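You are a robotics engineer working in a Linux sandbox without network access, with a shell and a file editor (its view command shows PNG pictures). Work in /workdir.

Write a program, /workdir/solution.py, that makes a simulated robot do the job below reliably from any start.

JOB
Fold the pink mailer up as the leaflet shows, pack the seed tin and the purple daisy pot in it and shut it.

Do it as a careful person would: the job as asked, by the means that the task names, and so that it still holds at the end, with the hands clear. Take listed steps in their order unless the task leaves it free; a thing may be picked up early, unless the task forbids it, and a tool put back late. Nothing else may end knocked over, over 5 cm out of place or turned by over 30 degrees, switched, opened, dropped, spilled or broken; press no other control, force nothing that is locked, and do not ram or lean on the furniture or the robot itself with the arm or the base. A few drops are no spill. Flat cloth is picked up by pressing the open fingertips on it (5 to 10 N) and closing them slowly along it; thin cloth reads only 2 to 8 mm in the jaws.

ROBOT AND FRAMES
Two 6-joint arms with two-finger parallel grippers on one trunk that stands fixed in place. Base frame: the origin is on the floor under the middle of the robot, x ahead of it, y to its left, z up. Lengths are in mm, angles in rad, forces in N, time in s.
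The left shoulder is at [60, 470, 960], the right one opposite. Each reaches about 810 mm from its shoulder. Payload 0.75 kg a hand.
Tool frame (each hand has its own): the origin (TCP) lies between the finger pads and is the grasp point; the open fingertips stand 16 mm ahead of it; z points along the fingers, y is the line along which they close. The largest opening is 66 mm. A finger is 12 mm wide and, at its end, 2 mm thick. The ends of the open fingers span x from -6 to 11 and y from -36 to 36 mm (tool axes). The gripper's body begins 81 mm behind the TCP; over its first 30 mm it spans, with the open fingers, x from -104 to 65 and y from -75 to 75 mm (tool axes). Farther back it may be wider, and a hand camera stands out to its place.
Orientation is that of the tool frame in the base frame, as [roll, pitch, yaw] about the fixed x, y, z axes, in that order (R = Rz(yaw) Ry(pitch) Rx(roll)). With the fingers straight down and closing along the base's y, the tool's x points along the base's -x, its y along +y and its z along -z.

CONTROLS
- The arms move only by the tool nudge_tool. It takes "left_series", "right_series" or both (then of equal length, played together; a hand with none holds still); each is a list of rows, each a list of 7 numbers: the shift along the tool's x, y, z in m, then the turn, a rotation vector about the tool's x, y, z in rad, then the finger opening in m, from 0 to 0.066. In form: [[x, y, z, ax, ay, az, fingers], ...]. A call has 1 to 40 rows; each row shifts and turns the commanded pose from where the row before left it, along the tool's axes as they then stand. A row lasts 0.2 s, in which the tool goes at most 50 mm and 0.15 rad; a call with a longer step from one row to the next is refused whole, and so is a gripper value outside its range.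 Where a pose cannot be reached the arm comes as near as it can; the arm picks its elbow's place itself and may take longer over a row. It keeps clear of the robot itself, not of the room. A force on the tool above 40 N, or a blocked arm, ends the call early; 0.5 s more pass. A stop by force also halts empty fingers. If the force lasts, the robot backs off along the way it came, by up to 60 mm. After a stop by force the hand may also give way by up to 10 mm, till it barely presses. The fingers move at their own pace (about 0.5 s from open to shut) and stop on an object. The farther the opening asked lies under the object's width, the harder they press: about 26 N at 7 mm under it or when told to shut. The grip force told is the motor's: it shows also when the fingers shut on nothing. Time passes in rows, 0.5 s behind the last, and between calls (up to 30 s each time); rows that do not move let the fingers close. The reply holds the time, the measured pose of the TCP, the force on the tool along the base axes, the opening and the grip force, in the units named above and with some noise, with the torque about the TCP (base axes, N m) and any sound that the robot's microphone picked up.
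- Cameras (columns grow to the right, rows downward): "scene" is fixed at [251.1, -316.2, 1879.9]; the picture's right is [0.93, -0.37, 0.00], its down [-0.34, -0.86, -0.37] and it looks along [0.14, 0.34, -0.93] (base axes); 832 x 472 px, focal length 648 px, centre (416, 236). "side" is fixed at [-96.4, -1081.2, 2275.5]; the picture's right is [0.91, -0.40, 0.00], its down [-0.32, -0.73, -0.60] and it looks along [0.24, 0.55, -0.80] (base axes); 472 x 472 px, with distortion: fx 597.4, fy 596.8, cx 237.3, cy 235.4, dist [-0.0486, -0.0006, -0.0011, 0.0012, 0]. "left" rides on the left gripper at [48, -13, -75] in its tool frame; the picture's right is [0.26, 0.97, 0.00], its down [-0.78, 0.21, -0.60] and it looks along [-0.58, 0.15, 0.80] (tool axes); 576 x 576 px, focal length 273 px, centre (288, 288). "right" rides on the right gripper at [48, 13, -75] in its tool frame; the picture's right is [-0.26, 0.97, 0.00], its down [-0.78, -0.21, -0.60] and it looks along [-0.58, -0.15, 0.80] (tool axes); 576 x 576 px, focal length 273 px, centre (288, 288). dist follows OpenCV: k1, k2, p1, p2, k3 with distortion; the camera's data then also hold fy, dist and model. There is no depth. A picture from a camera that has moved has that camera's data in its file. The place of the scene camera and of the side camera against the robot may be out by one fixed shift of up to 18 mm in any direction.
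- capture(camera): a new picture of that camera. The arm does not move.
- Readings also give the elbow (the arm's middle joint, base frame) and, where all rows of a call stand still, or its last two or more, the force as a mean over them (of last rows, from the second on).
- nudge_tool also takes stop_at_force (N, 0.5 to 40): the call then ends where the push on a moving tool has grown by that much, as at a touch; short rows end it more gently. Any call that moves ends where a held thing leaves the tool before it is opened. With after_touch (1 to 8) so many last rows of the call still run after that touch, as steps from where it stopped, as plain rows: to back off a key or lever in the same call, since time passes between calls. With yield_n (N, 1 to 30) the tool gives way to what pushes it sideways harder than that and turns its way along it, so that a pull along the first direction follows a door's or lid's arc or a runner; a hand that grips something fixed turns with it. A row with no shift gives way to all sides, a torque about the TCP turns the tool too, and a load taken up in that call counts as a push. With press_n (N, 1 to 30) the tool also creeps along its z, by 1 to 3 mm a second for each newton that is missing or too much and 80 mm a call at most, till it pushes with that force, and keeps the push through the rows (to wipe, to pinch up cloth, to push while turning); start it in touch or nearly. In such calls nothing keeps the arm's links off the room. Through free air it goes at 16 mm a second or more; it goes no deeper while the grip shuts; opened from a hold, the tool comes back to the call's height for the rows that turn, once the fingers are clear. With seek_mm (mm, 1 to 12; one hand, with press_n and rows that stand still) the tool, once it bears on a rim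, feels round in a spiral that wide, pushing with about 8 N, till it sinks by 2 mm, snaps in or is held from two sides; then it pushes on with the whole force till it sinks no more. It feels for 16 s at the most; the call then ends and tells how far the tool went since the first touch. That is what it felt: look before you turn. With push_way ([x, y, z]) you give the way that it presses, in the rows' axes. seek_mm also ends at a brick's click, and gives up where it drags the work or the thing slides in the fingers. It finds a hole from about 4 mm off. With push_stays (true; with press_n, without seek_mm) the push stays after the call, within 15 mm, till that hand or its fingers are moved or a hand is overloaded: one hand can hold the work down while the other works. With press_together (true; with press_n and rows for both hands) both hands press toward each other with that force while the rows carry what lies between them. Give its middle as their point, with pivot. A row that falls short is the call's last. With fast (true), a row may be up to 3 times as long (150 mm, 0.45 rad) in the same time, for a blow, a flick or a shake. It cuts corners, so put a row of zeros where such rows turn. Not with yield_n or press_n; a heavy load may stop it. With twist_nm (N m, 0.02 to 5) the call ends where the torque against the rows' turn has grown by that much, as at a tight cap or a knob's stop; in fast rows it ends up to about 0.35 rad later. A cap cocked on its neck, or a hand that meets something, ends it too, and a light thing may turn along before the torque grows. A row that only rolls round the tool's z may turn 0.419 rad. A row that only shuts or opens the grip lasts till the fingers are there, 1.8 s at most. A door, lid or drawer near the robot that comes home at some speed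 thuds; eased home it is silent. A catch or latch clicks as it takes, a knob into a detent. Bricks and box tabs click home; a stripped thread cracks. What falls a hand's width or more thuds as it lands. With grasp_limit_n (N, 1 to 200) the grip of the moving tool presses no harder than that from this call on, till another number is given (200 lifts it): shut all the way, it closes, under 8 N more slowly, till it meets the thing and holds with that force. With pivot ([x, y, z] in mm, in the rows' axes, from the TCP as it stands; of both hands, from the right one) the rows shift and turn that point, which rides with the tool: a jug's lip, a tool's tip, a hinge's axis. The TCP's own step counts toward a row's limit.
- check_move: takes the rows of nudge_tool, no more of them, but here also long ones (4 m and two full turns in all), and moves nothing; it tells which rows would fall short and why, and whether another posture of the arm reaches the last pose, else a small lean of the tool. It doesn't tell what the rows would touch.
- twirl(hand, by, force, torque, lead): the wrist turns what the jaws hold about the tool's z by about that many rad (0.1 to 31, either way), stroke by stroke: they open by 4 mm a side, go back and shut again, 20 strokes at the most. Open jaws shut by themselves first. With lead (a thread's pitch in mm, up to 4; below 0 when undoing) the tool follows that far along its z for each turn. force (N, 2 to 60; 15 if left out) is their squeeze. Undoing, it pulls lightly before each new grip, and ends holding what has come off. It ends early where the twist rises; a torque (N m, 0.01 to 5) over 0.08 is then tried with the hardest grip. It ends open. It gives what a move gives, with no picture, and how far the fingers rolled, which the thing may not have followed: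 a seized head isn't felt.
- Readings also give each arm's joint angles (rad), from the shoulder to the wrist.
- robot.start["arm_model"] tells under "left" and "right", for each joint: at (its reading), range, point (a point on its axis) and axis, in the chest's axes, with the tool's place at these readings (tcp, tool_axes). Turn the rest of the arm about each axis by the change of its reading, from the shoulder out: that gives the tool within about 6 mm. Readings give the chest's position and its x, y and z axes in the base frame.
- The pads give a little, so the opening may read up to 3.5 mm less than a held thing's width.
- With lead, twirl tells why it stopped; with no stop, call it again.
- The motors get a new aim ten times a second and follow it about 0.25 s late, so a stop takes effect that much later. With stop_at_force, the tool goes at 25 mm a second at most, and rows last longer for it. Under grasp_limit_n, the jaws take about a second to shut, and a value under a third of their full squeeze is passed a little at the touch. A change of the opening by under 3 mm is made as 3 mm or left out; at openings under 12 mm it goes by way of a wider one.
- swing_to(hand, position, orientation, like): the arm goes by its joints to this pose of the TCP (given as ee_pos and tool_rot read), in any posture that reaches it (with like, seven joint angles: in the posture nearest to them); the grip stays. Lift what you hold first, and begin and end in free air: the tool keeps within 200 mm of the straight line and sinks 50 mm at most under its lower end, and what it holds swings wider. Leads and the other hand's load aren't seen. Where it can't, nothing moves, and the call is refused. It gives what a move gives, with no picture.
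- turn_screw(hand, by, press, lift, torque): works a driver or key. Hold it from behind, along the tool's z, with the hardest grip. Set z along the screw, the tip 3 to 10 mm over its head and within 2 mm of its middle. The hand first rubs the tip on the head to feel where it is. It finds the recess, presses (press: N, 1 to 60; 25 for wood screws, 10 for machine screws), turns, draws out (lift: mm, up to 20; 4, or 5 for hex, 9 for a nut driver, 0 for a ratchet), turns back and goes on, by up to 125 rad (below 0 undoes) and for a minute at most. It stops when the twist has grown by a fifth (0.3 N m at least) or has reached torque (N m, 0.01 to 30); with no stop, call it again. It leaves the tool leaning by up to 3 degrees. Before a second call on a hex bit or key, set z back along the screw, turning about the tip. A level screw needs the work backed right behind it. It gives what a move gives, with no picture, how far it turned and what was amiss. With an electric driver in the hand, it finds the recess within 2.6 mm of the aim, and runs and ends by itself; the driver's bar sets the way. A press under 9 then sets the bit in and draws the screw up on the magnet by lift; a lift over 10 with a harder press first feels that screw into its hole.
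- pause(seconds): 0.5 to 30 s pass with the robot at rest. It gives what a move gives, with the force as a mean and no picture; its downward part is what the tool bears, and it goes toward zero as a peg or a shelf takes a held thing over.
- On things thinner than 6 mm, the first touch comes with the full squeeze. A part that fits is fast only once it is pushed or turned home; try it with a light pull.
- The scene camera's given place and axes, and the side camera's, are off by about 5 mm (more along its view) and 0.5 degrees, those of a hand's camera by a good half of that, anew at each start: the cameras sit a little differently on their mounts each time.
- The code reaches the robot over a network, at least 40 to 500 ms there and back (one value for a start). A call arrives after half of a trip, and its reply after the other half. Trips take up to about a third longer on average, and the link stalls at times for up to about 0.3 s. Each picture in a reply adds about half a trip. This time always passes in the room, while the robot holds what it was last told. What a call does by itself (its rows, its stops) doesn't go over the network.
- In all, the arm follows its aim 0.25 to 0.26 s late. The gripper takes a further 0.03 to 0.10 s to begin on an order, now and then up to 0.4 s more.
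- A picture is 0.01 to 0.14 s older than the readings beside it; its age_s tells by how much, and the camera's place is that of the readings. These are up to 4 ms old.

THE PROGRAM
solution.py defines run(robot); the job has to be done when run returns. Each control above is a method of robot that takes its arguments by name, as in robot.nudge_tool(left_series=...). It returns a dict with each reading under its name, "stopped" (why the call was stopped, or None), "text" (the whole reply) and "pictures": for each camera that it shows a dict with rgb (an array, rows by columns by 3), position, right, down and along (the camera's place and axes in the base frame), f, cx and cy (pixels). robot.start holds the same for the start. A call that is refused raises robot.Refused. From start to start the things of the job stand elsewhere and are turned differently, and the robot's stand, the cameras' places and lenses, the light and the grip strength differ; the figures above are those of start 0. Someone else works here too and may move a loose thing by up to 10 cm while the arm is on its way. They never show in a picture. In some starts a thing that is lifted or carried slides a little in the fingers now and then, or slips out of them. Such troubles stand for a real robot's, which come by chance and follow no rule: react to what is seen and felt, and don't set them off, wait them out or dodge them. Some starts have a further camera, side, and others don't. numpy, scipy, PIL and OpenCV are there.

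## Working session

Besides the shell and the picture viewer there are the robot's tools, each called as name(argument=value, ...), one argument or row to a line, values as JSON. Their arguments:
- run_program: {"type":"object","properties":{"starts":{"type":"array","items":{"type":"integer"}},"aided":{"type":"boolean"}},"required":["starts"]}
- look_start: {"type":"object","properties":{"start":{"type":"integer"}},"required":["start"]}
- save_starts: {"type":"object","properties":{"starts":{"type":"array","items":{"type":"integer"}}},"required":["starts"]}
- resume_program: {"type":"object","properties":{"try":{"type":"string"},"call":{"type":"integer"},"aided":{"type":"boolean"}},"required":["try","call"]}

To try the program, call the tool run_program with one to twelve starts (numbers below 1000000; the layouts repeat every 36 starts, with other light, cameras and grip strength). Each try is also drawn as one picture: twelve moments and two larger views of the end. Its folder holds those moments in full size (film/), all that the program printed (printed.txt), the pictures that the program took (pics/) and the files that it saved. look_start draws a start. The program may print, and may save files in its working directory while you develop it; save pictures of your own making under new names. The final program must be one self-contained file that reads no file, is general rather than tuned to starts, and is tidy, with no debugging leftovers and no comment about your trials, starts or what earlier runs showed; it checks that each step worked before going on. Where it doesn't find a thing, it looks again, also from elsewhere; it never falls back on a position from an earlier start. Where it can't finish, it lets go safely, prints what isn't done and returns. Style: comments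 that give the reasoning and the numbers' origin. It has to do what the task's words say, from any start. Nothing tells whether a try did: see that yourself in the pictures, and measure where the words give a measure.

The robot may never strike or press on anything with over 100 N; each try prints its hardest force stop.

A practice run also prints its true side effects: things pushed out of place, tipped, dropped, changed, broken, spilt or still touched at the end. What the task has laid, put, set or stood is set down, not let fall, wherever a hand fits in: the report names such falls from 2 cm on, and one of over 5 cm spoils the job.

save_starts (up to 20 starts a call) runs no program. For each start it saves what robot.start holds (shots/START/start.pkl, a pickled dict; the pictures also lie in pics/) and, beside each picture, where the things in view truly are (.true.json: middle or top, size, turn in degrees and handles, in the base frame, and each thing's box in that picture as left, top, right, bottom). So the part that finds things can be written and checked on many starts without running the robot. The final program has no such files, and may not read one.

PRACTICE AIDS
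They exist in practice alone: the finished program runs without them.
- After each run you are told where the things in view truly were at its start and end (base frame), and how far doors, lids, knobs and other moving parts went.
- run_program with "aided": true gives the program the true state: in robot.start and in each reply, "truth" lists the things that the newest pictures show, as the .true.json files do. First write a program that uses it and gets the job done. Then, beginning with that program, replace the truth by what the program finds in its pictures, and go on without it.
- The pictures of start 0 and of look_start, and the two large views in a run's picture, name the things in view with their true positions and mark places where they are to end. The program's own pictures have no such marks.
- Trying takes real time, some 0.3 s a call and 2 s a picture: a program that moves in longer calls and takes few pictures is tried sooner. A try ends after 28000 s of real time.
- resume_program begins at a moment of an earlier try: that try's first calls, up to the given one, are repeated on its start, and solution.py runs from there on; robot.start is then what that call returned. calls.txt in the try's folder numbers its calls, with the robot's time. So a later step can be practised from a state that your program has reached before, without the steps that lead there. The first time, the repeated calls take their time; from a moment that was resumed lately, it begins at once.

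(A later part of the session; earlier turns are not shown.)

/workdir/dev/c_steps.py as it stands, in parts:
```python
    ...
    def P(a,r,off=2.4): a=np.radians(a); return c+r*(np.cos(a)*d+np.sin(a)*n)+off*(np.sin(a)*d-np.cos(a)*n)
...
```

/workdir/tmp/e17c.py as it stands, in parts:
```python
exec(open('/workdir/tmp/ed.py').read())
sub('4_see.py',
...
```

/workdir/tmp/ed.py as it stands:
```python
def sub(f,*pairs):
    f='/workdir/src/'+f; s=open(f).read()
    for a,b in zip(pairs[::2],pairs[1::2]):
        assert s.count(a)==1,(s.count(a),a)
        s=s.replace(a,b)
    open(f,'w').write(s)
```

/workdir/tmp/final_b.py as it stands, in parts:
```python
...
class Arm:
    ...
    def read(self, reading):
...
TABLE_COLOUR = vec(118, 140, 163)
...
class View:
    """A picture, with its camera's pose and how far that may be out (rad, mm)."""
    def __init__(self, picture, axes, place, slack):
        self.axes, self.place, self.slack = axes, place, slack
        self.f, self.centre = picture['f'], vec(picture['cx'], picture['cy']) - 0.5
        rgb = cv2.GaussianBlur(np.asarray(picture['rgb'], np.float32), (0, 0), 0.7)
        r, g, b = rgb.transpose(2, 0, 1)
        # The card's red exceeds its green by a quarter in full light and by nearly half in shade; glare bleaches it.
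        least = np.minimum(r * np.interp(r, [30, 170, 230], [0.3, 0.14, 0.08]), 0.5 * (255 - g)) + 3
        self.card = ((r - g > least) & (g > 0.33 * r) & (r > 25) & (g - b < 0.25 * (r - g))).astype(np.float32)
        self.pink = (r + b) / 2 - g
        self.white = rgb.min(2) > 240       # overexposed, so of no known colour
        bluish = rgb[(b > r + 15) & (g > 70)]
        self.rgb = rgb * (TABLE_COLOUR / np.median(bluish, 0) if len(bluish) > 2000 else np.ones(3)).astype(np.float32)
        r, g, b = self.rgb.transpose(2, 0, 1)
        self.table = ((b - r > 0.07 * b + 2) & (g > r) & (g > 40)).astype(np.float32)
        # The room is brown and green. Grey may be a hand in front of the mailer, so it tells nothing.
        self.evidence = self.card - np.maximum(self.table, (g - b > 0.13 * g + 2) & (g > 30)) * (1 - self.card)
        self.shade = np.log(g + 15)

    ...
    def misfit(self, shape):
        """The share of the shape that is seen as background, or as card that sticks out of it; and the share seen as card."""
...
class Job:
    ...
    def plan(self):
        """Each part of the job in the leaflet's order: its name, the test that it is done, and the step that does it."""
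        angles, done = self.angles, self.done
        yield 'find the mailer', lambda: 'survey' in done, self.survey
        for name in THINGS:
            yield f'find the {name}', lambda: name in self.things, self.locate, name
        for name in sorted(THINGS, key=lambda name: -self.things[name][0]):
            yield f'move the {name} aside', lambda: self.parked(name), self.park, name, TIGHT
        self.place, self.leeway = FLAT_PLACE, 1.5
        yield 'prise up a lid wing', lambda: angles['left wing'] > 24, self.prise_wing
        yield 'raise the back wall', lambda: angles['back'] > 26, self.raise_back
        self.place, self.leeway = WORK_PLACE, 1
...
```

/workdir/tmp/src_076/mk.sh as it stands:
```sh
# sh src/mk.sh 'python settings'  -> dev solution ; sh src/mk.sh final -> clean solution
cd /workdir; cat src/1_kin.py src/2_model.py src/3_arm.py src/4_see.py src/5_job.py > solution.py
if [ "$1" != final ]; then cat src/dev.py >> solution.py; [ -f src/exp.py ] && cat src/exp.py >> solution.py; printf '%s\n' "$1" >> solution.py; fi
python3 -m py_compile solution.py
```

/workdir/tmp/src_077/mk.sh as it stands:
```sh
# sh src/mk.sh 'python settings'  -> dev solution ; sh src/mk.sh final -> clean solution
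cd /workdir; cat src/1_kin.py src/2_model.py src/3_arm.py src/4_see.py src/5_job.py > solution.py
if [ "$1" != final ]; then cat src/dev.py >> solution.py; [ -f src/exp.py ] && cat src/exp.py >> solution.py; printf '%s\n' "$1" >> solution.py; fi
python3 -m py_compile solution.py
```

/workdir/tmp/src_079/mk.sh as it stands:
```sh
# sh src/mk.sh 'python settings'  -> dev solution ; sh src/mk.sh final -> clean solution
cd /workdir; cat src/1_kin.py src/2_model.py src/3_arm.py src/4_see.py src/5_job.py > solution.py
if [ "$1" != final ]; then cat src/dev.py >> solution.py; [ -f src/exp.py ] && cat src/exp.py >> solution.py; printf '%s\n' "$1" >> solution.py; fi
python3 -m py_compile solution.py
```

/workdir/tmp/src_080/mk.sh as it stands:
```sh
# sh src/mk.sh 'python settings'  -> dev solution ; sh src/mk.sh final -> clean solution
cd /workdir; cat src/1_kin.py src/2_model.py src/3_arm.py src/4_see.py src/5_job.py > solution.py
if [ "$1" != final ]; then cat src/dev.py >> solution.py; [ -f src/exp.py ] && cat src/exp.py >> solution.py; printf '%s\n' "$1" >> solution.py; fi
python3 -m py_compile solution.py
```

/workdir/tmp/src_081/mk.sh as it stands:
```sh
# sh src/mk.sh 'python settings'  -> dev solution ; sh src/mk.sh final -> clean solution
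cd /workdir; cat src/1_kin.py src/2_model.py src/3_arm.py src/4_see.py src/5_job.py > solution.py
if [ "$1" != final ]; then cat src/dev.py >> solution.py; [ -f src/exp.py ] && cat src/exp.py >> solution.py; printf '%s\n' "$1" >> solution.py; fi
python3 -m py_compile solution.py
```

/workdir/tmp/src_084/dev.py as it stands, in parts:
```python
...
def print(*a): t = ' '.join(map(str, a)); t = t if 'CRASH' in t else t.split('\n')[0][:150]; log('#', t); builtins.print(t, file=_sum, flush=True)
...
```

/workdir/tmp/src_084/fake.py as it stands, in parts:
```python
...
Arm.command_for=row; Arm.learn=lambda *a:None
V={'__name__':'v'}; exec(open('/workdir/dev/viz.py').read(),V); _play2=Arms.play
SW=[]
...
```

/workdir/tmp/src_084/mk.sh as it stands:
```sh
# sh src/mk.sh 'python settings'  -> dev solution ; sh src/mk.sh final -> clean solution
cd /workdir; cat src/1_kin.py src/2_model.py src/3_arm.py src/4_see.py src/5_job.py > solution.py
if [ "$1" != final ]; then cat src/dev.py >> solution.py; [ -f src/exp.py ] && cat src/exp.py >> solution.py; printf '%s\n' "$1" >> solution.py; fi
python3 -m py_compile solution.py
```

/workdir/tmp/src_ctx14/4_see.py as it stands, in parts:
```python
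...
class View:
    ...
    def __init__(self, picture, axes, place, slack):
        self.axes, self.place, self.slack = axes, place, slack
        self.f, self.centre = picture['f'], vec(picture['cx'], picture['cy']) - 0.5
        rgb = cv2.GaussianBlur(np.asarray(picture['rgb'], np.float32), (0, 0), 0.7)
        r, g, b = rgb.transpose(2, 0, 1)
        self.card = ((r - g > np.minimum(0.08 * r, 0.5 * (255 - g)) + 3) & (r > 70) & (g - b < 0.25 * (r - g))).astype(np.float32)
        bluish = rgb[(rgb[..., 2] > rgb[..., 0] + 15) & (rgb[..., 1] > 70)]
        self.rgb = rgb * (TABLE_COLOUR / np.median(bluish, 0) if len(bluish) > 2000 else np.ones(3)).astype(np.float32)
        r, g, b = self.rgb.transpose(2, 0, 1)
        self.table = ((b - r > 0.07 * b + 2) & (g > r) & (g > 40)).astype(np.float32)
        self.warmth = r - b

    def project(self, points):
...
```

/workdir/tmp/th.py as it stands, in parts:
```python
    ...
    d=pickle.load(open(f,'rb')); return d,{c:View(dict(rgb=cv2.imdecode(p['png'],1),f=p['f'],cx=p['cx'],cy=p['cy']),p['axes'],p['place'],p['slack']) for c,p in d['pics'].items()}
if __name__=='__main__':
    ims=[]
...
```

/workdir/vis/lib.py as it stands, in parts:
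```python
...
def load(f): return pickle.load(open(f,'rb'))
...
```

```bash
cd /workdir && python3 - <<'EOF'
exec(open('/workdir/tmp/ed.py').read())
sub('4_see.py',
"""        r, g, b = rgb.transpose(2, 0, 1)
        # The card's red""",
"""        bluish = rgb[(rgb[..., 2] > rgb[..., 0] + 15) & (rgb[..., 1] > 70)]
        cast = (np.median(bluish, 0) / TABLE_COLOUR if len(bluish) > 2000 else np.ones(3)).astype(np.float32)
        # The table tells the camera's tint. The test for card bears 3 % of it; the rest is taken out where nothing is clipped.
        tint = cast / cast[1]
        r, g, b = np.where(rgb > 250, rgb, np.minimum(rgb * tint.clip(0.97, 1.03) / tint, 255)).transpose(2, 0, 1)
        # The card's red""",
"""        bluish = rgb[(b > r + 15) & (g > 70)]
        self.rgb = rgb * (TABLE_COLOUR / np.median(bluish, 0) if len(bluish) > 2000 else np.ones(3)).astype(np.float32)
""",
"""        self.rgb = rgb / cast
""")
EOF
sh src/mk.sh final; cp solution.py tmp/new.py
cat > tmp/replay.py <<'EOF'
import sys,glob,pickle,numpy as np,cv2
from multiprocessing import Pool
M={}
for k,f in (('old','tmp/final_b.py'),('new','tmp/new.py')):
    M[k]={'__name__':k}; exec(open(f).read(),M[k])
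CASTS={'none':(1,1,1),'cold':(.86,1,1.08),'warm':(1.12,1,.92),'mag':(1,.9,1),'green':(1,1.1,1)}
def job(a):
    f,cast=a; d=pickle.load(open(f,'rb'))
    if d['kind']!='look' or d['truth'] is None or d['what']=='find the mailer': return None
    out=[]
    for k,m in M.items():
        views=[]
        for c,p in d['pics'].items():
            im=cv2.imdecode(p['png'],1).astype(np.float32); im=np.where(im>253,im,np.clip(im*CASTS[cast],0,255)).astype(np.uint8)
            views.append(m['View'](dict(p,rgb=im),p['axes'],p['place'],p['slack']))
        C=m['CREASES']; bf=d['before']; locked={n for n in C if n.split()[0] in('left','right') and n.split()[-1] in ('outer','top','inner','ear') and bf[3+C.index(n.split()[0]+' outer')]>80 and n not in d['unsure']}
        st=m['measure'](views,bf,d['unsure'],d['moved'],locked); w,s=np.array([v.misfit(m['Shape'](st)) for v in views]).T
        e=abs(st-d['truth']); ang=max([e[3+i] for i,n in enumerate(C) if n in d['unsure'] and n not in d['stale'] and n.split()[-1] not in('top','inner')],default=0)
        out.append((w.max()<.08 and s.max()>.3,np.hypot(*e[:2]),e[2],ang,w.max(),s.min()))
    return out
if __name__=='__main__':
    F=sorted(f for r in sys.argv[1].split(',') for f in glob.glob(f'runs/{r}_start*/look*.pkl'))
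    np.set_printoptions(precision=2,suppress=True,linewidth=200)
    with Pool(2) as P:
        for cast in sys.argv[3].split(','):
            G=F[::int(sys.argv[2])]; R=np.array([r for r in P.map(job,[(f,cast) for f in G],8) if r],float)
            for i,k in enumerate(M): r=R[:,i]; print(cast,k,len(r),'fail',int((r[:,0]==0).sum()),'xy>3',(r[:,1]>3).sum(),'ang>8',(r[:,3]>8).sum(),'mean',r[:,1:].mean(0),'p99',np.percentile(r[:,1:5],99,axis=0),flush=True)
EOF
export OMP_NUM_THREADS=1 OPENBLAS_NUM_THREADS=1; timeout 560 python3 tmp/replay.py 080,082,083 5 none
```

```text
none old 200 fail 0 xy>3 0 ang>8 1 mean [0.85 0.21 0.53 0.   0.8 ] p99 [2.4  0.69 5.   0.02]
none new 200 fail 0 xy>3 0 ang>8 1 mean [0.83 0.21 0.52 0.   0.81] p99 [2.5  0.68 4.62 0.02]
```

```bash
cd /workdir && export OMP_NUM_THREADS=1 OPENBLAS_NUM_THREADS=1; timeout 570 python3 tmp/replay.py 080,082,083 17 cold,warm,mag,green
```

```text
cold old 61 fail 24 xy>3 11 ang>8 1 mean [1.97 0.39 1.11 0.01 0.17] p99 [ 6.07  1.6  12.4   0.06]
cold new 61 fail 0 xy>3 0 ang>8 0 mean [0.92 0.22 0.54 0.   0.75] p99 [2.63 0.64 4.14 0.02]
warm old 61 fail 0 xy>3 0 ang>8 0 mean [0.94 0.22 0.52 0.01 0.82] p99 [2.32 0.58 3.44 0.05]
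warm new 61 fail 0 xy>3 0 ang>8 0 mean [0.89 0.23 0.57 0.01 0.85] p99 [2.18 0.67 4.31 0.05]
mag old 61 fail 0 xy>3 1 ang>8 0 mean [1.02 0.23 0.64 0.01 0.86] p99 [3.23 0.71 3.83 0.03]
mag new 61 fail 0 xy>3 0 ang>8 0 mean [0.94 0.24 0.44 0.   0.83] p99 [2.61 0.71 2.64 0.02]
green old 61 fail 6 xy>3 1 ang>8 0 mean [1.14 0.3  0.55 0.   0.39] p99 [2.98 0.95 3.95 0.02]
green new 61 fail 0 xy>3 0 ang>8 0 mean [0.89 0.21 0.45 0.   0.82] p99 [2.09 0.6  2.89 0.02]
```

```bash
cd /workdir && export OMP_NUM_THREADS=1 OPENBLAS_NUM_THREADS=1; sed -i "s/'green':(1,1.1,1)}/'green':(1,1.1,1),'bright':(1.25,1.25,1.25),'dark':(.55,.55,.55),'coldbright':(1.05,1.2,1.28)}/" tmp/replay.py; timeout 570 python3 tmp/replay.py 080,082,083 13 bright,dark,coldbright | grep new; python3 - <<'EOF'
import cv2,numpy as np,glob
exec(open('tmp/new.py').read())
for n in (1069,1063):
  print(n,[int(View(dict(rgb=cv2.imread(f)[...,::-1],f=273,cx=288,cy=288),None,None,None).card.sum()) for f in sorted(glob.glob(f'runs/084_start{n}/pics/*_right.png'))[1:7]])
EOF
```

```text
bright new 83 fail 0 xy>3 1 ang>8 2 mean [0.92 0.22 0.82 0.   0.79] p99 [ 2.61  0.78 12.04  0.02]
dark new 83 fail 3 xy>3 3 ang>8 0 mean [1.27 0.27 0.64 0.01 0.49] p99 [3.51 1.12 4.75 0.05]
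coldbright new 83 fail 0 xy>3 0 ang>8 2 mean [0.92 0.21 0.83 0.   0.8 ] p99 [ 2.25  0.77 10.39  0.02]
1069 [79250, 80605, 61654, 70198, 65727, 58043]
1063 [39154, 42032, 4704, 23395, 66854, 41370]
```

```bash
cd /workdir && python3 - <<'EOF'
import pickle,numpy as np,cv2,glob
exec(open('tmp/new.py').read())
seen,rows=pickle.load(open('tmp/cast.pkl','rb'))
A=[]
for n,c,T,C in rows:
    t=np.median(T,0); k=np.median(C,0); tint=t[0]/t[1]/(118/140); r=k[0]*np.clip(tint,.97,1.03)/tint
    A.append((n,c,t[1],r,(r-k[1])/r,(min(r*np.interp(r,[30,170,230],[.3,.14,.08]),.5*(255-k[1]))+3)/r))
A.sort(key=lambda a:a[3])
for a in A[:8]: print(a[0],a[1],np.round(a[2:],3))
print('least margin'); 
for a in sorted(A,key=lambda a:a[4]-a[5])[:6]: print(a[0],a[1],np.round(a[2:],3))
B=np.array([a[2:] for a in A]); print([ (lo,B[(B[:,1]>=lo)&(B[:,1]<lo+20),2].mean().round(3)) for lo in range(170,250,20)])
EOF
```

```text
1026 left [ 92.169 147.781   0.271   0.186]
119 right [104.243 160.198   0.253   0.17 ]
1057 right [1.15494e+02 1.74909e+02 2.40000e-01 1.52000e-01]
18 right [1.10222e+02 1.77322e+02 2.96000e-01 1.50000e-01]
1045 left [1.08581e+02 1.81030e+02 2.71000e-01 1.46000e-01]
113 scene [1.18042e+02 1.82488e+02 2.36000e-01 1.44000e-01]
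132 scene [1.20134e+02 1.82831e+02 2.53000e-01 1.44000e-01]
1026 scene [1.31393e+02 1.85349e+02 2.31000e-01 1.41000e-01]
least margin
127 left [1.75928e+02 2.54673e+02 1.38000e-01 8.10000e-02]
1063 right [2.06999e+02 2.53897e+02 1.65000e-01 9.20000e-02]
119 right [104.243 160.198   0.253   0.17 ]
1072 right [1.74209e+02 2.47035e+02 1.76000e-01 9.20000e-02]
101 left [1.72596e+02 2.54366e+02 1.77000e-01 9.20000e-02]
1026 left [ 92.169 147.781   0.271   0.186]
[(170, np.float64(0.257)), (190, np.float64(0.258)), (210, np.float64(0.251)), (230, np.float64(0.238))]
```

```bash
cd /workdir && grep -n -i "stop" runs/084_start1054/calls.txt | cut -c1-220 | head -5; head -3 runs/084_start1054/calls.txt | cut -c1-200; ls runs/084_start1054/film; python3 - <<'EOF'
import cv2,numpy as np,glob,re
T=[]
for d in sorted(glob.glob('runs/084_start*')):
    F=sorted(glob.glob(d+'/pics/*_left.png')); im=cv2.resize(cv2.imread(F[-1]),(256,256),interpolation=cv2.INTER_AREA)
    cv2.putText(im,d[-4:],(4,20),0,.7,(0,255,255),2); T.append(im)
cv2.imwrite('tmp/end084.png',np.vstack([np.hstack(T[:6]),np.hstack(T[6:])]))
EOF
```

```text
1 4.4 s nudge_tool
2 5.6 s swing_to
3 10.3 s nudge_tool
00_0s.png
01_101s.png
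02_322s.png
03_514s.png
04_657s.png
05_876s.png
06_963s.png
07_1078s.png
08_1158s.png
09_1226s.png
10_1339s.png
11_1384s.png
```

View /workdir/tmp/end084.png

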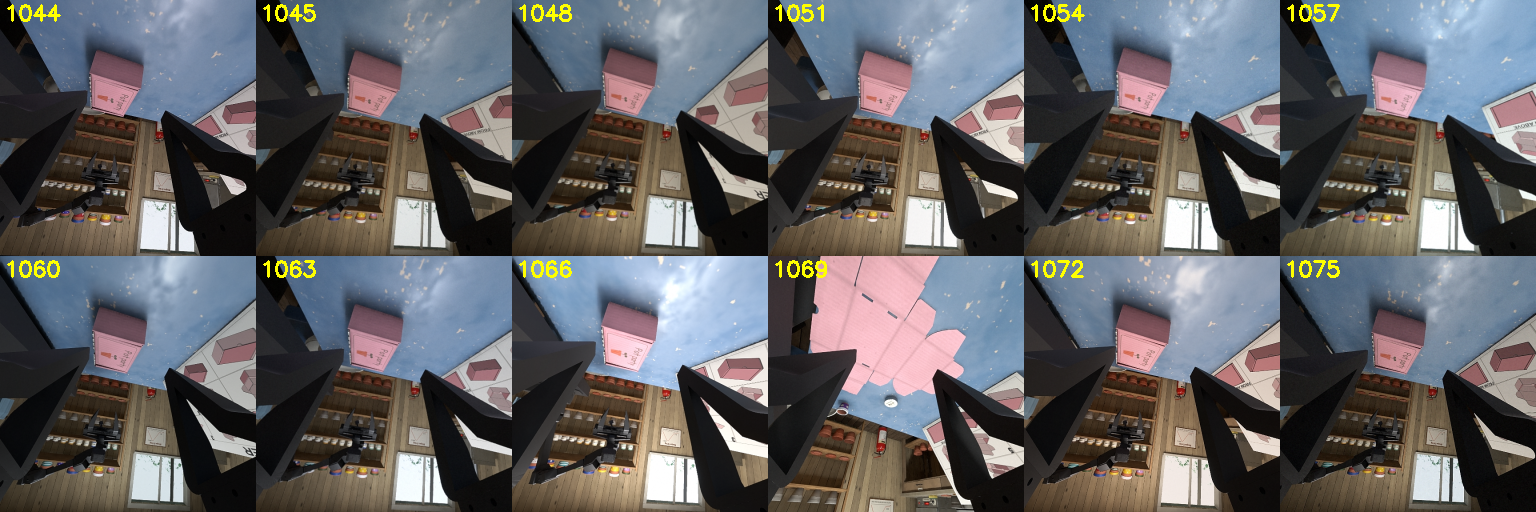

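```bash
cd /workdir && sh src/mk.sh final && awk 'length>128' solution.py | wc -l; cp solution.py tmp/final_c.py; cp -r src tmp/src_085; md5sum solution.py; grep -n "tint" -B3 -A3 solution.py | head -20
```

```text
0
4ef7489ff54d9b2b8212a1e50b837531  solution.py
712-        rgb = cv2.GaussianBlur(np.asarray(picture['rgb'], np.float32), (0, 0), 0.7)
713-        bluish = rgb[(rgb[..., 2] > rgb[..., 0] + 15) & (rgb[..., 1] > 70)]
714-        cast = (np.median(bluish, 0) / TABLE_COLOUR if len(bluish) > 2000 else np.ones(3)).astype(np.float32)
715:        # The table tells the camera's tint. The test for card bears 3 % of it; the rest is taken out where nothing is clipped.
716:        tint = cast / cast[1]
717:        r, g, b = np.where(rgb > 250, rgb, np.minimum(rgb * tint.clip(0.97, 1.03) / tint, 255)).transpose(2, 0, 1)
718-        # The card's red exceeds its green by a quarter in full light and by nearly half in shade; glare bleaches it.
719-        least = np.minimum(r * np.interp(r, [30, 170, 230], [0.3, 0.14, 0.08]), 0.5 * (255 - g)) + 3
720-        self.card = ((r - g > least) & (g > 0.33 * r) & (r > 25) & (g - b < 0.25 * (r - g))).astype(np.float32)
```

run_program(
  starts=[1069,1078,1082,1085,1088,1091,1094,1097,1100,1103,1106,1109],
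)

```text
start 1069: the program did not end by itself; ended at 133 s after 61 calls; force stops 0; side effects: none; picture: runs/085_start1069/film.png
truly, at the start (base frame, mm): pink mailer middle [316.0, 165.0, 741.0], turned -87.0 degrees; seed tin middle [494.0, -2.0, 749.0], turned 75.0 degrees; pink mailer inside top [320.0, 165.0, 743.0], turned -87.0 degrees; purple daisy pot middle [359.0, -140.0, 758.0], turned -143.0 degrees; pink mailer right inner wall middle [325.0, -22.0, 741.0], turned to 0.0 degrees (shut 90.0, open 0.0); pink mailer right wall top middle [323.0, 13.0, 741.0], turned to 0.0 degrees (shut 90.0, open 0.0); pink mailer right outer wall middle [321.0, 49.0, 741.0], turned to -0.0 degrees (shut 90.0, open 0.0); pink mailer right back ear middle [406.0, 65.0, 741.0], turned to 0.0 degrees (shut 90.0, open 0.0); pink mailer right front ear middle [236.0, 57.0, 741.0], turned to -0.0 degrees (shut 90.0, open 0.0); pink mailer left back ear middle [396.0, 273.0, 741.0], turned to 0.0 degrees (shut 90.0, open 0.0); pink mailer left outer wall middle [311.0, 281.0, 741.0], turned to -0.0 degrees (shut 90.0, open 0.0); pink mailer back wall middle [403.0, 169.0, 741.0], turned to -0.0 degrees (shut 90.0, open 0.0); pink mailer left wall top middle [309.0, 317.0, 741.0], turned to 0.0 degrees (shut 90.0, open 0.0); pink mailer right lid wing middle [492.0, 77.0, 741.0], turned to 0.0 degrees (shut 90.0, open 0.0); pink mailer left front ear middle [226.0, 265.0, 741.0], turned to -0.0 degrees (shut 90.0, open 0.0); pink mailer left inner wall middle [307.0, 352.0, 741.0], turned to 0.0 degrees (shut 90.0, open 0.0)
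truly, at the end (base frame, mm): pink mailer middle [319.0, 164.0, 742.0], turned -87.0 degrees; seed tin middle [494.0, -2.0, 749.0], turned 75.0 degrees; pink mailer inside top [323.0, 165.0, 743.0], turned -87.0 degrees; purple daisy pot middle [359.0, -140.0, 758.0], turned -143.0 degrees; pink mailer left inner wall middle [310.0, 351.0, 742.0], turned to -0.0 degrees (shut 90.0, open 0.0); pink mailer left wall top middle [311.0, 316.0, 742.0], turned to 0.4 degrees (shut 90.0, open 0.0); pink mailer left outer wall middle [313.0, 280.0, 742.0], turned to -0.0 degrees (shut 90.0, open 0.0); pink mailer left back ear middle [399.0, 272.0, 742.0], turned to 0.0 degrees (shut 90.0, open 0.0); pink mailer left front ear middle [229.0, 264.0, 742.0], turned to 0.0 degrees (shut 90.0, open 0.0); pink mailer left lid wing middle [485.0, 268.0, 742.0], turned to 0.0 degrees (shut 90.0, open 0.0); pink mailer back wall middle [405.0, 168.0, 742.0], turned to -0.0 degrees (shut 90.0, open 0.0); pink mailer right inner wall middle [328.0, -23.0, 742.0], turned to -0.0 degrees (shut 90.0, open 0.0); pink mailer front wall middle [233.0, 160.0, 742.0], turned to 0.0 degrees (shut 90.0, open 0.0); pink mailer lid middle [490.0, 173.0, 742.0], turned to 0.0 degrees (shut 90.0, open 0.0); pink mailer right wall top middle [326.0, 13.0, 742.0], turned to 0.1 degrees (shut 90.0, open 0.0); pink mailer right back ear middle [409.0, 65.0, 742.0], turned to 0.0 degrees (shut 90.0, open 0.0)
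truly, parts that move: pink mailer right inner wall turns from 90 (shut) to 0 (open) degrees: 0 at the start, 0 to 0 on the way, -0 at the end; pink mailer right wall top turns from 90 (shut) to 0 (open) degrees: 0 at the start, 0 to 0.1 on the way, 0.1 at the end; pink mailer right outer wall turns from 90 (shut) to 0 (open) degrees: -0 at the start, -0 to -0 on the way, -0 at the end; pink mailer right back ear turns from 90 (shut) to 0 (open) degrees: 0 at the start, 0 to 0 on the way, 0 at the end; pink mailer right front ear turns from 90 (shut) to 0 (open) degrees: -0 at the start, -0 to -0 on the way, 0 at the end; pink mailer left back ear turns from 90 (shut) to 0 (open) degrees: 0 at the start, 0 to 0 on the way, 0 at the end; pink mailer left outer wall turns from 90 (shut) to 0 (open) degrees: -0 at the start, -0 to -0 on the way, -0 at the end; pink mailer back wall turns from 90 (shut) to 0 (open) degrees: -0 at the start, -0 to -0 on the way, -0 at the end

start 1078: the program ran to its end; ended at 1171 s after 649 calls; force stops 0; side effects: none; picture: runs/085_start1078/film.png
truly, at the start (base frame, mm): pink mailer middle [284.0, 84.0, 741.0], turned -121.0 degrees; seed tin middle [307.0, -157.0, 749.0], turned -178.0 degrees; pink mailer inside top [287.0, 82.0, 743.0], turned -121.0 degrees; purple daisy pot middle [553.0, -164.0, 758.0], turned -52.0 degrees; pink mailer left outer wall middle [343.0, 184.0, 741.0], turned to -0.0 degrees (shut 90.0, open 0.0); pink mailer left wall top middle [361.0, 215.0, 741.0], turned to 0.0 degrees (shut 90.0, open 0.0); pink mailer left back ear middle [410.0, 130.0, 741.0], turned to 0.0 degrees (shut 90.0, open 0.0); pink mailer left front ear middle [264.0, 217.0, 741.0], turned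 to -0.0 degrees (shut 90.0, open 0.0); pink mailer back wall middle [358.0, 40.0, 741.0], turned to -0.0 degrees (shut 90.0, open 0.0); pink mailer left inner wall middle [379.0, 245.0, 741.0], turned to 0.0 degrees (shut 90.0, open 0.0); pink mailer front wall middle [209.0, 128.0, 741.0], turned to 0.0 degrees (shut 90.0, open 0.0); pink mailer left lid wing middle [480.0, 79.0, 741.0], turned to 0.0 degrees (shut 90.0, open 0.0); pink mailer lid middle [431.0, -4.0, 741.0], turned to -0.0 degrees (shut 90.0, open 0.0); pink mailer right lid wing middle [382.0, -86.0, 741.0], turned to 0.0 degrees (shut 90.0, open 0.0); pink mailer right outer wall middle [224.0, -15.0, 741.0], turned to -0.0 degrees (shut 90.0, open 0.0); pink mailer right back ear middle [303.0, -49.0, 741.0], turned to 0.0 degrees (shut 90.0, open 0.0)
truly, at the end (base frame, mm): pink mailer middle [394.0, 13.0, 741.0], turned -93.0 degrees; seed tin middle [388.0, -4.0, 752.0], turned 169.0 degrees; pink mailer inside top [398.0, 12.0, 743.0], turned -93.0 degrees; purple daisy pot middle [413.0, 42.0, 761.0], turned -44.0 degrees; pink mailer right wall top middle [390.0, -67.0, 806.0], turned to 92.9 degrees (shut 90.0, open 0.0); pink mailer left wall top middle [398.0, 93.0, 806.0], turned to 92.9 degrees (shut 90.0, open 0.0); pink mailer right outer wall middle [390.0, -71.0, 774.0], turned to 89.6 degrees (shut 90.0, open 0.0); pink mailer left outer wall middle [399.0, 96.0, 774.0], turned to 89.6 degrees (shut 90.0, open 0.0); pink mailer right back ear middle [419.0, -69.0, 772.0], turned to 89.5 degrees (shut 90.0, open 0.0); pink mailer right lid wing middle [392.0, -59.0, 780.0], turned to 91.7 degrees (shut 90.0, open 0.0); pink mailer left lid wing middle [399.0, 84.0, 780.0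], turned to 92.1 degrees (shut 90.0, open 0.0); pink mailer right inner wall middle [390.0, -64.0, 774.0], turned to 86.5 degrees (shut 90.0, open 0.0); pink mailer left inner wall middle [398.0, 89.0, 774.0], turned to 86.4 degrees (shut 90.0, open 0.0); pink mailer left back ear middle [428.0, 91.0, 772.0], turned to 89.5 degrees (shut 90.0, open 0.0); pink mailer left front ear middle [368.0, 94.0, 773.0], turned to 89.6 degrees (shut 90.0, open 0.0); pink mailer right front ear middle [359.0, -66.0, 773.0], turned to 89.5 degrees (shut 90.0, open 0.0)
truly, parts that move: pink mailer left outer wall turns from 90 (shut) to 0 (open) degrees: -0 at the start, -0.3 to 90.5 on the way, 89.6 at the end; pink mailer left wall top turns from 90 (shut) to 0 (open) degrees: 0 at the start, 0 to 94.1 on the way, 92.9 at the end; pink mailer left back ear turns from 90 (shut) to 0 (open) degrees: 0 at the start, -15 to 172 on the way, 89.5 at the end; pink mailer left front ear turns from 90 (shut) to 0 (open) degrees: -0 at the start, -12 to 172 on the way, 89.6 at the end; pink mailer back wall turns from 90 (shut) to 0 (open) degrees: -0 at the start, -0 to 147.6 on the way, 90.1 at the end; pink mailer left inner wall turns from 90 (shut) to 0 (open) degrees: 0 at the start, 0 to 110.2 on the way, 86.4 at the end; pink mailer front wall turns from 90 (shut) to 0 (open) degrees: 0 at the start, 0 to 143 on the way, 89.3 at the end; pink mailer left lid wing turns from 90 (shut) to 0 (open) degrees: 0 at the start, -4.3 to 172 on the way, 92.1 at the end
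trying again to pack the seed tin: the seed tin is not in the jaws
The mailer is folded, packed and shut.

start 1082: the program ran to its end; ended at 1177 s after 667 calls; force stops 0; side effects: none; picture: runs/085_start1082/film.png
truly, at the start (base frame, mm): pink mailer middle [312.0, 73.0, 741.0], turned -83.0 degrees; seed tin middle [339.0, -230.0, 749.0], turned 110.0 degrees; pink mailer inside top [316.0, 73.0, 743.0], turned -83.0 degrees; purple daisy pot middle [468.0, -77.0, 758.0], turned -42.0 degrees; pink mailer right inner wall middle [335.0, -113.0, 741.0], turned to 0.0 degrees (shut 90.0, open 0.0); pink mailer right wall top middle [330.0, -78.0, 741.0], turned to 0.0 degrees (shut 90.0, open 0.0); pink mailer right outer wall middle [326.0, -42.0, 741.0], turned to -0.0 degrees (shut 90.0, open 0.0); pink mailer left outer wall middle [298.0, 188.0, 741.0], turned to -0.0 degrees (shut 90.0, open 0.0); pink mailer right back ear middle [409.0, -20.0, 741.0], turned to 0.0 degrees (shut 90.0, open 0.0); pink mailer left back ear middle [384.0, 186.0, 741.0], turned to 0.0 degrees (shut 90.0, open 0.0); pink mailer left wall top middle [294.0, 224.0, 741.0], turned to 0.0 degrees (shut 90.0, open 0.0); pink mailer back wall middle [398.0, 83.0, 741.0], turned to -0.0 degrees (shut 90.0, open 0.0); pink mailer left front ear middle [215.0, 166.0, 741.0], turned to -0.0 degrees (shut 90.0, open 0.0); pink mailer left inner wall middle [290.0, 259.0, 741.0], turned to 0.0 degrees (shut 90.0, open 0.0); pink mailer right front ear middle [240.0, -40.0, 741.0], turned to -0.0 degrees (shut 90.0, open 0.0); pink mailer front wall middle [227.0, 63.0, 741.0], turned to 0.0 degrees (shut 90.0, open 0.0)
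truly, at the end (base frame, mm): pink mailer middle [385.0, 14.0, 741.0], turned -92.0 degrees; seed tin middle [378.0, -2.0, 752.0], turned 99.0 degrees; pink mailer inside top [389.0, 14.0, 743.0], turned -92.0 degrees; purple daisy pot middle [406.0, 43.0, 761.0], turned -34.0 degrees; pink mailer left wall top middle [387.0, 95.0, 806.0], turned to 92.9 degrees (shut 90.0, open 0.0); pink mailer right wall top middle [383.0, -66.0, 807.0], turned to 85.9 degrees (shut 90.0, open 0.0); pink mailer left outer wall middle [387.0, 98.0, 774.0], turned to 89.6 degrees (shut 90.0, open 0.0); pink mailer right outer wall middle [383.0, -69.0, 774.0], turned to 89.6 degrees (shut 90.0, open 0.0); pink mailer left lid wing middle [388.0, 85.0, 780.0], turned to 93.2 degrees (shut 90.0, open 0.0); pink mailer right lid wing middle [384.0, -57.0, 780.0], turned to 91.5 degrees (shut 90.0, open 0.0); pink mailer right back ear middle [412.0, -66.0, 772.0], turned to 89.5 degrees (shut 90.0, open 0.0); pink mailer left inner wall middle [387.0, 91.0, 774.0], turned to 86.5 degrees (shut 90.0, open 0.0); pink mailer right inner wall middle [383.0, -62.0, 775.0], turned to 93.4 degrees (shut 90.0, open 0.0); pink mailer left back ear middle [417.0, 94.0, 772.0], turned to 89.9 degrees (shut 90.0, open 0.0); pink mailer left front ear middle [357.0, 95.0, 773.0], turned to 89.9 degrees (shut 90.0, open 0.0); pink mailer right front ear middle [352.0, -65.0, 773.0], turned to 90.0 degrees (shut 90.0, open 0.0)
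truly, parts that move: pink mailer right inner wall turns from 90 (shut) to 0 (open) degrees: 0 at the start, 0 to 109.1 on the way, 93.4 at the end; pink mailer right wall top turns from 90 (shut) to 0 (open) degrees: 0 at the start, 0 to 99.2 on the way, 85.9 at the end; pink mailer right outer wall turns from 90 (shut) to 0 (open) degrees: -0 at the start, -1.4 to 90.4 on the way, 89.6 at the end; pink mailer left outer wall turns from 90 (shut) to 0 (open) degrees: -0 at the start, -0.4 to 90.8 on the way, 89.6 at the end; pink mailer right back ear turns from 90 (shut) to 0 (open) degrees: 0 at the start, -24.2 to 172 on the way, 89.5 at the end; pink mailer left back ear turns from 90 (shut) to 0 (open) degrees: 0 at the start, -13.9 to 172 on the way, 89.9 at the end; pink mailer left wall top turns from 90 (shut) to 0 (open) degrees: 0 at the start, 0 to 94.1 on the way, 92.9 at the end; pink mailer back wall turns from 90 (shut) to 0 (open) degrees: -0 at the start, -0 to 147.7 on the way, 90 at the end
The mailer is folded, packed and shut.

start 1085: the program ran to its end; ended at 1172 s after 625 calls; force stops 0; side effects: none; picture: runs/085_start1085/film.png
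truly, at the start (base frame, mm): pink mailer middle [344.0, 59.0, 741.0], turned -74.0 degrees; seed tin middle [561.0, -218.0, 749.0], turned 36.0 degrees; pink mailer inside top [347.0, 60.0, 743.0], turned -74.0 degrees; purple daisy pot middle [379.0, -258.0, 758.0], turned -178.0 degrees; pink mailer back wall middle [427.0, 83.0, 741.0], turned to -0.0 degrees (shut 90.0, open 0.0); pink mailer left outer wall middle [311.0, 170.0, 741.0], turned to -0.0 degrees (shut 90.0, open 0.0); pink mailer front wall middle [261.0, 35.0, 741.0], turned to 0.0 degrees (shut 90.0, open 0.0); pink mailer left back ear middle [396.0, 182.0, 741.0], turned to 0.0 degrees (shut 90.0, open 0.0); pink mailer left front ear middle [233.0, 135.0, 741.0], turned to -0.0 degrees (shut 90.0, open 0.0); pink mailer left wall top middle [301.0, 205.0, 741.0], turned to 0.0 degrees (shut 90.0, open 0.0); pink mailer right outer wall middle [376.0, -52.0, 741.0], turned to -0.0 degrees (shut 90.0, open 0.0); pink mailer right back ear middle [454.0, -17.0, 741.0], turned to 0.0 degrees (shut 90.0, open 0.0); pink mailer right front ear middle [291.0, -64.0, 741.0], turned to -0.0 degrees (shut 90.0, open 0.0); pink mailer left inner wall middle [292.0, 239.0, 741.0], turned to 0.0 degrees (shut 90.0, open 0.0); pink mailer lid middle [508.0, 107.0, 741.0], turned to -0.0 degrees (shut 90.0, open 0.0); pink mailer right wall top middle [386.0, -87.0, 741.0], turned to 0.0 degrees (shut 90.0, open 0.0)
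truly, at the end (base frame, mm): pink mailer middle [389.0, 6.0, 741.0], turned -92.0 degrees; seed tin middle [383.0, -8.0, 752.0], turned 25.0 degrees; pink mailer inside top [393.0, 6.0, 743.0], turned -92.0 degrees; purple daisy pot middle [407.0, 39.0, 761.0], turned -168.0 degrees; pink mailer right wall top middle [386.0, -74.0, 806.0], turned to 92.8 degrees (shut 90.0, open 0.0); pink mailer left wall top middle [393.0, 86.0, 806.0], turned to 92.9 degrees (shut 90.0, open 0.0); pink mailer right outer wall middle [385.0, -77.0, 774.0], turned to 89.6 degrees (shut 90.0, open 0.0); pink mailer right back ear middle [415.0, -75.0, 772.0], turned to 89.5 degrees (shut 90.0, open 0.0); pink mailer right lid wing middle [387.0, -65.0, 780.0], turned to 91.5 degrees (shut 90.0, open 0.0); pink mailer right inner wall middle [386.0, -70.0, 774.0], turned to 86.5 degrees (shut 90.0, open 0.0); pink mailer right front ear middle [355.0, -73.0, 773.0], turned to 89.5 degrees (shut 90.0, open 0.0); pink mailer left outer wall middle [393.0, 90.0, 774.0], turned to 89.6 degrees (shut 90.0, open 0.0); pink mailer left lid wing middle [394.0, 77.0, 780.0], turned to 91.6 degrees (shut 90.0, open 0.0); pink mailer left inner wall middle [392.0, 82.0, 774.0], turned to 86.5 degrees (shut 90.0, open 0.0); pink mailer left back ear middle [422.0, 85.0, 772.0], turned to 90.0 degrees (shut 90.0, open 0.0); pink mailer left front ear middle [362.0, 87.0, 773.0], turned to 90.0 degrees (shut 90.0, open 0.0)
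truly, parts that move: pink mailer back wall turns from 90 (shut) to 0 (open) degrees: -0 at the start, -0 to 149.9 on the way, 91.2 at the end; pink mailer left outer wall turns from 90 (shut) to 0 (open) degrees: -0 at the start, -0 to 90.6 on the way, 89.6 at the end; pink mailer front wall turns from 90 (shut) to 0 (open) degrees: 0 at the start, 0 to 143.9 on the way, 89.2 at the end; pink mailer left back ear turns from 90 (shut) to 0 (open) degrees: 0 at the start, -18.2 to 172 on the way, 90 at the end; pink mailer left front ear turns from 90 (shut) to 0 (open) degrees: -0 at the start, -12.3 to 172 on the way, 90 at the end; pink mailer left wall top turns from 90 (shut) to 0 (open) degrees: 0 at the start, 0 to 94 on the way, 92.9 at the end; pink mailer right outer wall turns from 90 (shut) to 0 (open) degrees: -0 at the start, -0.1 to 90.4 on the way, 89.6 at the end; pink mailer right back ear turns from 90 (shut) to 0 (open) degrees: 0 at the start, -29.7 to 172 on the way, 89.5 at the end
The mailer is folded, packed and shut.

start 1088: the program ran to its end; ended at 1143 s after 616 calls; force stops 0; side effects: none; picture: runs/085_start1088/film.png
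truly, at the start (base frame, mm): pink mailer middle [358.0, 133.0, 741.0], turned -90.0 degrees; seed tin middle [311.0, -159.0, 749.0], turned 14.0 degrees; pink mailer inside top [362.0, 133.0, 743.0], turned -90.0 degrees; purple daisy pot middle [557.0, -55.0, 758.0], turned -71.0 degrees; pink mailer front wall middle [272.0, 133.0, 741.0], turned to -0.0 degrees (shut 90.0, open 0.0); pink mailer right inner wall middle [357.0, -54.0, 741.0], turned to 0.0 degrees (shut 90.0, open 0.0); pink mailer left front ear middle [273.0, 237.0, 741.0], turned to -0.0 degrees (shut 90.0, open 0.0); pink mailer left outer wall middle [358.0, 249.0, 741.0], turned to -0.0 degrees (shut 90.0, open 0.0); pink mailer back wall middle [444.0, 132.0, 741.0], turned to -0.0 degrees (shut 90.0, open 0.0); pink mailer right wall top middle [357.0, -19.0, 741.0], turned to 0.0 degrees (shut 90.0, open 0.0); pink mailer right front ear middle [272.0, 29.0, 741.0], turned to -0.0 degrees (shut 90.0, open 0.0); pink mailer right outer wall middle [357.0, 17.0, 741.0], turned to -0.0 degrees (shut 90.0, open 0.0); pink mailer left wall top middle [358.0, 285.0, 741.0], turned to 0.0 degrees (shut 90.0, open 0.0); pink mailer left back ear middle [443.0, 236.0, 741.0], turned to 0.0 degrees (shut 90.0, open 0.0); pink mailer right back ear middle [442.0, 29.0, 741.0], turned to 0.0 degrees (shut 90.0, open 0.0); pink mailer left inner wall middle [359.0, 320.0, 741.0], turned to 0.0 degrees (shut 90.0, open 0.0)
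truly, at the end (base frame, mm): pink mailer middle [398.0, 5.0, 741.0], turned -89.0 degrees; seed tin middle [393.0, -13.0, 752.0], turned 6.0 degrees; pink mailer inside top [402.0, 5.0, 743.0], turned -89.0 degrees; purple daisy pot middle [416.0, 34.0, 761.0], turned -57.0 degrees; pink mailer right wall top middle [400.0, -75.0, 806.0], turned to 93.2 degrees (shut 90.0, open 0.0); pink mailer left wall top middle [396.0, 85.0, 806.0], turned to 92.9 degrees (shut 90.0, open 0.0); pink mailer right outer wall middle [400.0, -79.0, 774.0], turned to 89.6 degrees (shut 90.0, open 0.0); pink mailer left outer wall middle [396.0, 88.0, 774.0], turned to 89.6 degrees (shut 90.0, open 0.0); pink mailer right lid wing middle [401.0, -66.0, 780.0], turned to 93.0 degrees (shut 90.0, open 0.0); pink mailer right back ear middle [429.0, -75.0, 772.0], turned to 89.5 degrees (shut 90.0, open 0.0); pink mailer left lid wing middle [398.0, 76.0, 780.0], turned to 91.5 degrees (shut 90.0, open 0.0); pink mailer right inner wall middle [400.0, -72.0, 774.0], turned to 86.1 degrees (shut 90.0, open 0.0); pink mailer left back ear middle [426.0, 85.0, 772.0], turned to 89.9 degrees (shut 90.0, open 0.0); pink mailer left inner wall middle [396.0, 81.0, 774.0], turned to 86.5 degrees (shut 90.0, open 0.0); pink mailer right front ear middle [369.0, -76.0, 773.0], turned to 89.5 degrees (shut 90.0, open 0.0); pink mailer left front ear middle [366.0, 84.0, 773.0], turned to 89.9 degrees (shut 90.0, open 0.0)
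truly, parts that move: pink mailer front wall turns from 90 (shut) to 0 (open) degrees: -0 at the start, -0 to 143.3 on the way, 89.2 at the end; pink mailer right inner wall turns from 90 (shut) to 0 (open) degrees: 0 at the start, 0 to 106.7 on the way, 86.1 at the end; pink mailer left front ear turns from 90 (shut) to 0 (open) degrees: -0 at the start, -11.1 to 172 on the way, 89.9 at the end; pink mailer left outer wall turns from 90 (shut) to 0 (open) degrees: -0 at the start, -0 to 90.7 on the way, 89.6 at the end; pink mailer back wall turns from 90 (shut) to 0 (open) degrees: -0 at the start, -0 to 150.2 on the way, 90.2 at the end; pink mailer right wall top turns from 90 (shut) to 0 (open) degrees: 0 at the start, 0 to 99.2 on the way, 93.2 at the end; pink mailer right front ear turns from 90 (shut) to 0 (open) degrees: -0 at the start, -11.5 to 172 on the way, 89.5 at the end; pink mailer right outer wall turns from 90 (shut) to 0 (open) degrees: -0 at the start, -0.1 to 90.4 on the way, 89.6 at the end
The mailer is folded, packed and shut.

start 1091: the program ran to its end; ended at 1250 s after 644 calls; force stops 0; side effects: none; picture: runs/085_start1091/film.png
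truly, at the start (base frame, mm): pink mailer middle [384.0, 121.0, 741.0], turned -87.0 degrees; seed tin middle [320.0, -158.0, 749.0], turned 107.0 degrees; pink mailer inside top [388.0, 121.0, 743.0], turned -87.0 degrees; purple daisy pot middle [604.0, -57.0, 758.0], turned -133.0 degrees; pink mailer left front ear middle [294.0, 221.0, 741.0], turned to -0.0 degrees (shut 90.0, open 0.0); pink mailer front wall middle [298.0, 117.0, 741.0], turned to 0.0 degrees (shut 90.0, open 0.0); pink mailer left outer wall middle [379.0, 237.0, 741.0], turned to -0.0 degrees (shut 90.0, open 0.0); pink mailer left wall top middle [377.0, 273.0, 741.0], turned to 0.0 degrees (shut 90.0, open 0.0); pink mailer left inner wall middle [375.0, 308.0, 741.0], turned to 0.0 degrees (shut 90.0, open 0.0); pink mailer right front ear middle [303.0, 14.0, 741.0], turned to -0.0 degrees (shut 90.0, open 0.0); pink mailer left back ear middle [464.0, 229.0, 741.0], turned to 0.0 degrees (shut 90.0, open 0.0); pink mailer back wall middle [470.0, 125.0, 741.0], turned to -0.0 degrees (shut 90.0, open 0.0); pink mailer right outer wall middle [389.0, 5.0, 741.0], turned to -0.0 degrees (shut 90.0, open 0.0); pink mailer right wall top middle [390.0, -30.0, 741.0], turned to 0.0 degrees (shut 90.0, open 0.0); pink mailer right back ear middle [473.0, 21.0, 741.0], turned to 0.0 degrees (shut 90.0, open 0.0); pink mailer left lid wing middle [551.0, 225.0, 741.0], turned to 0.0 degrees (shut 90.0, open 0.0)
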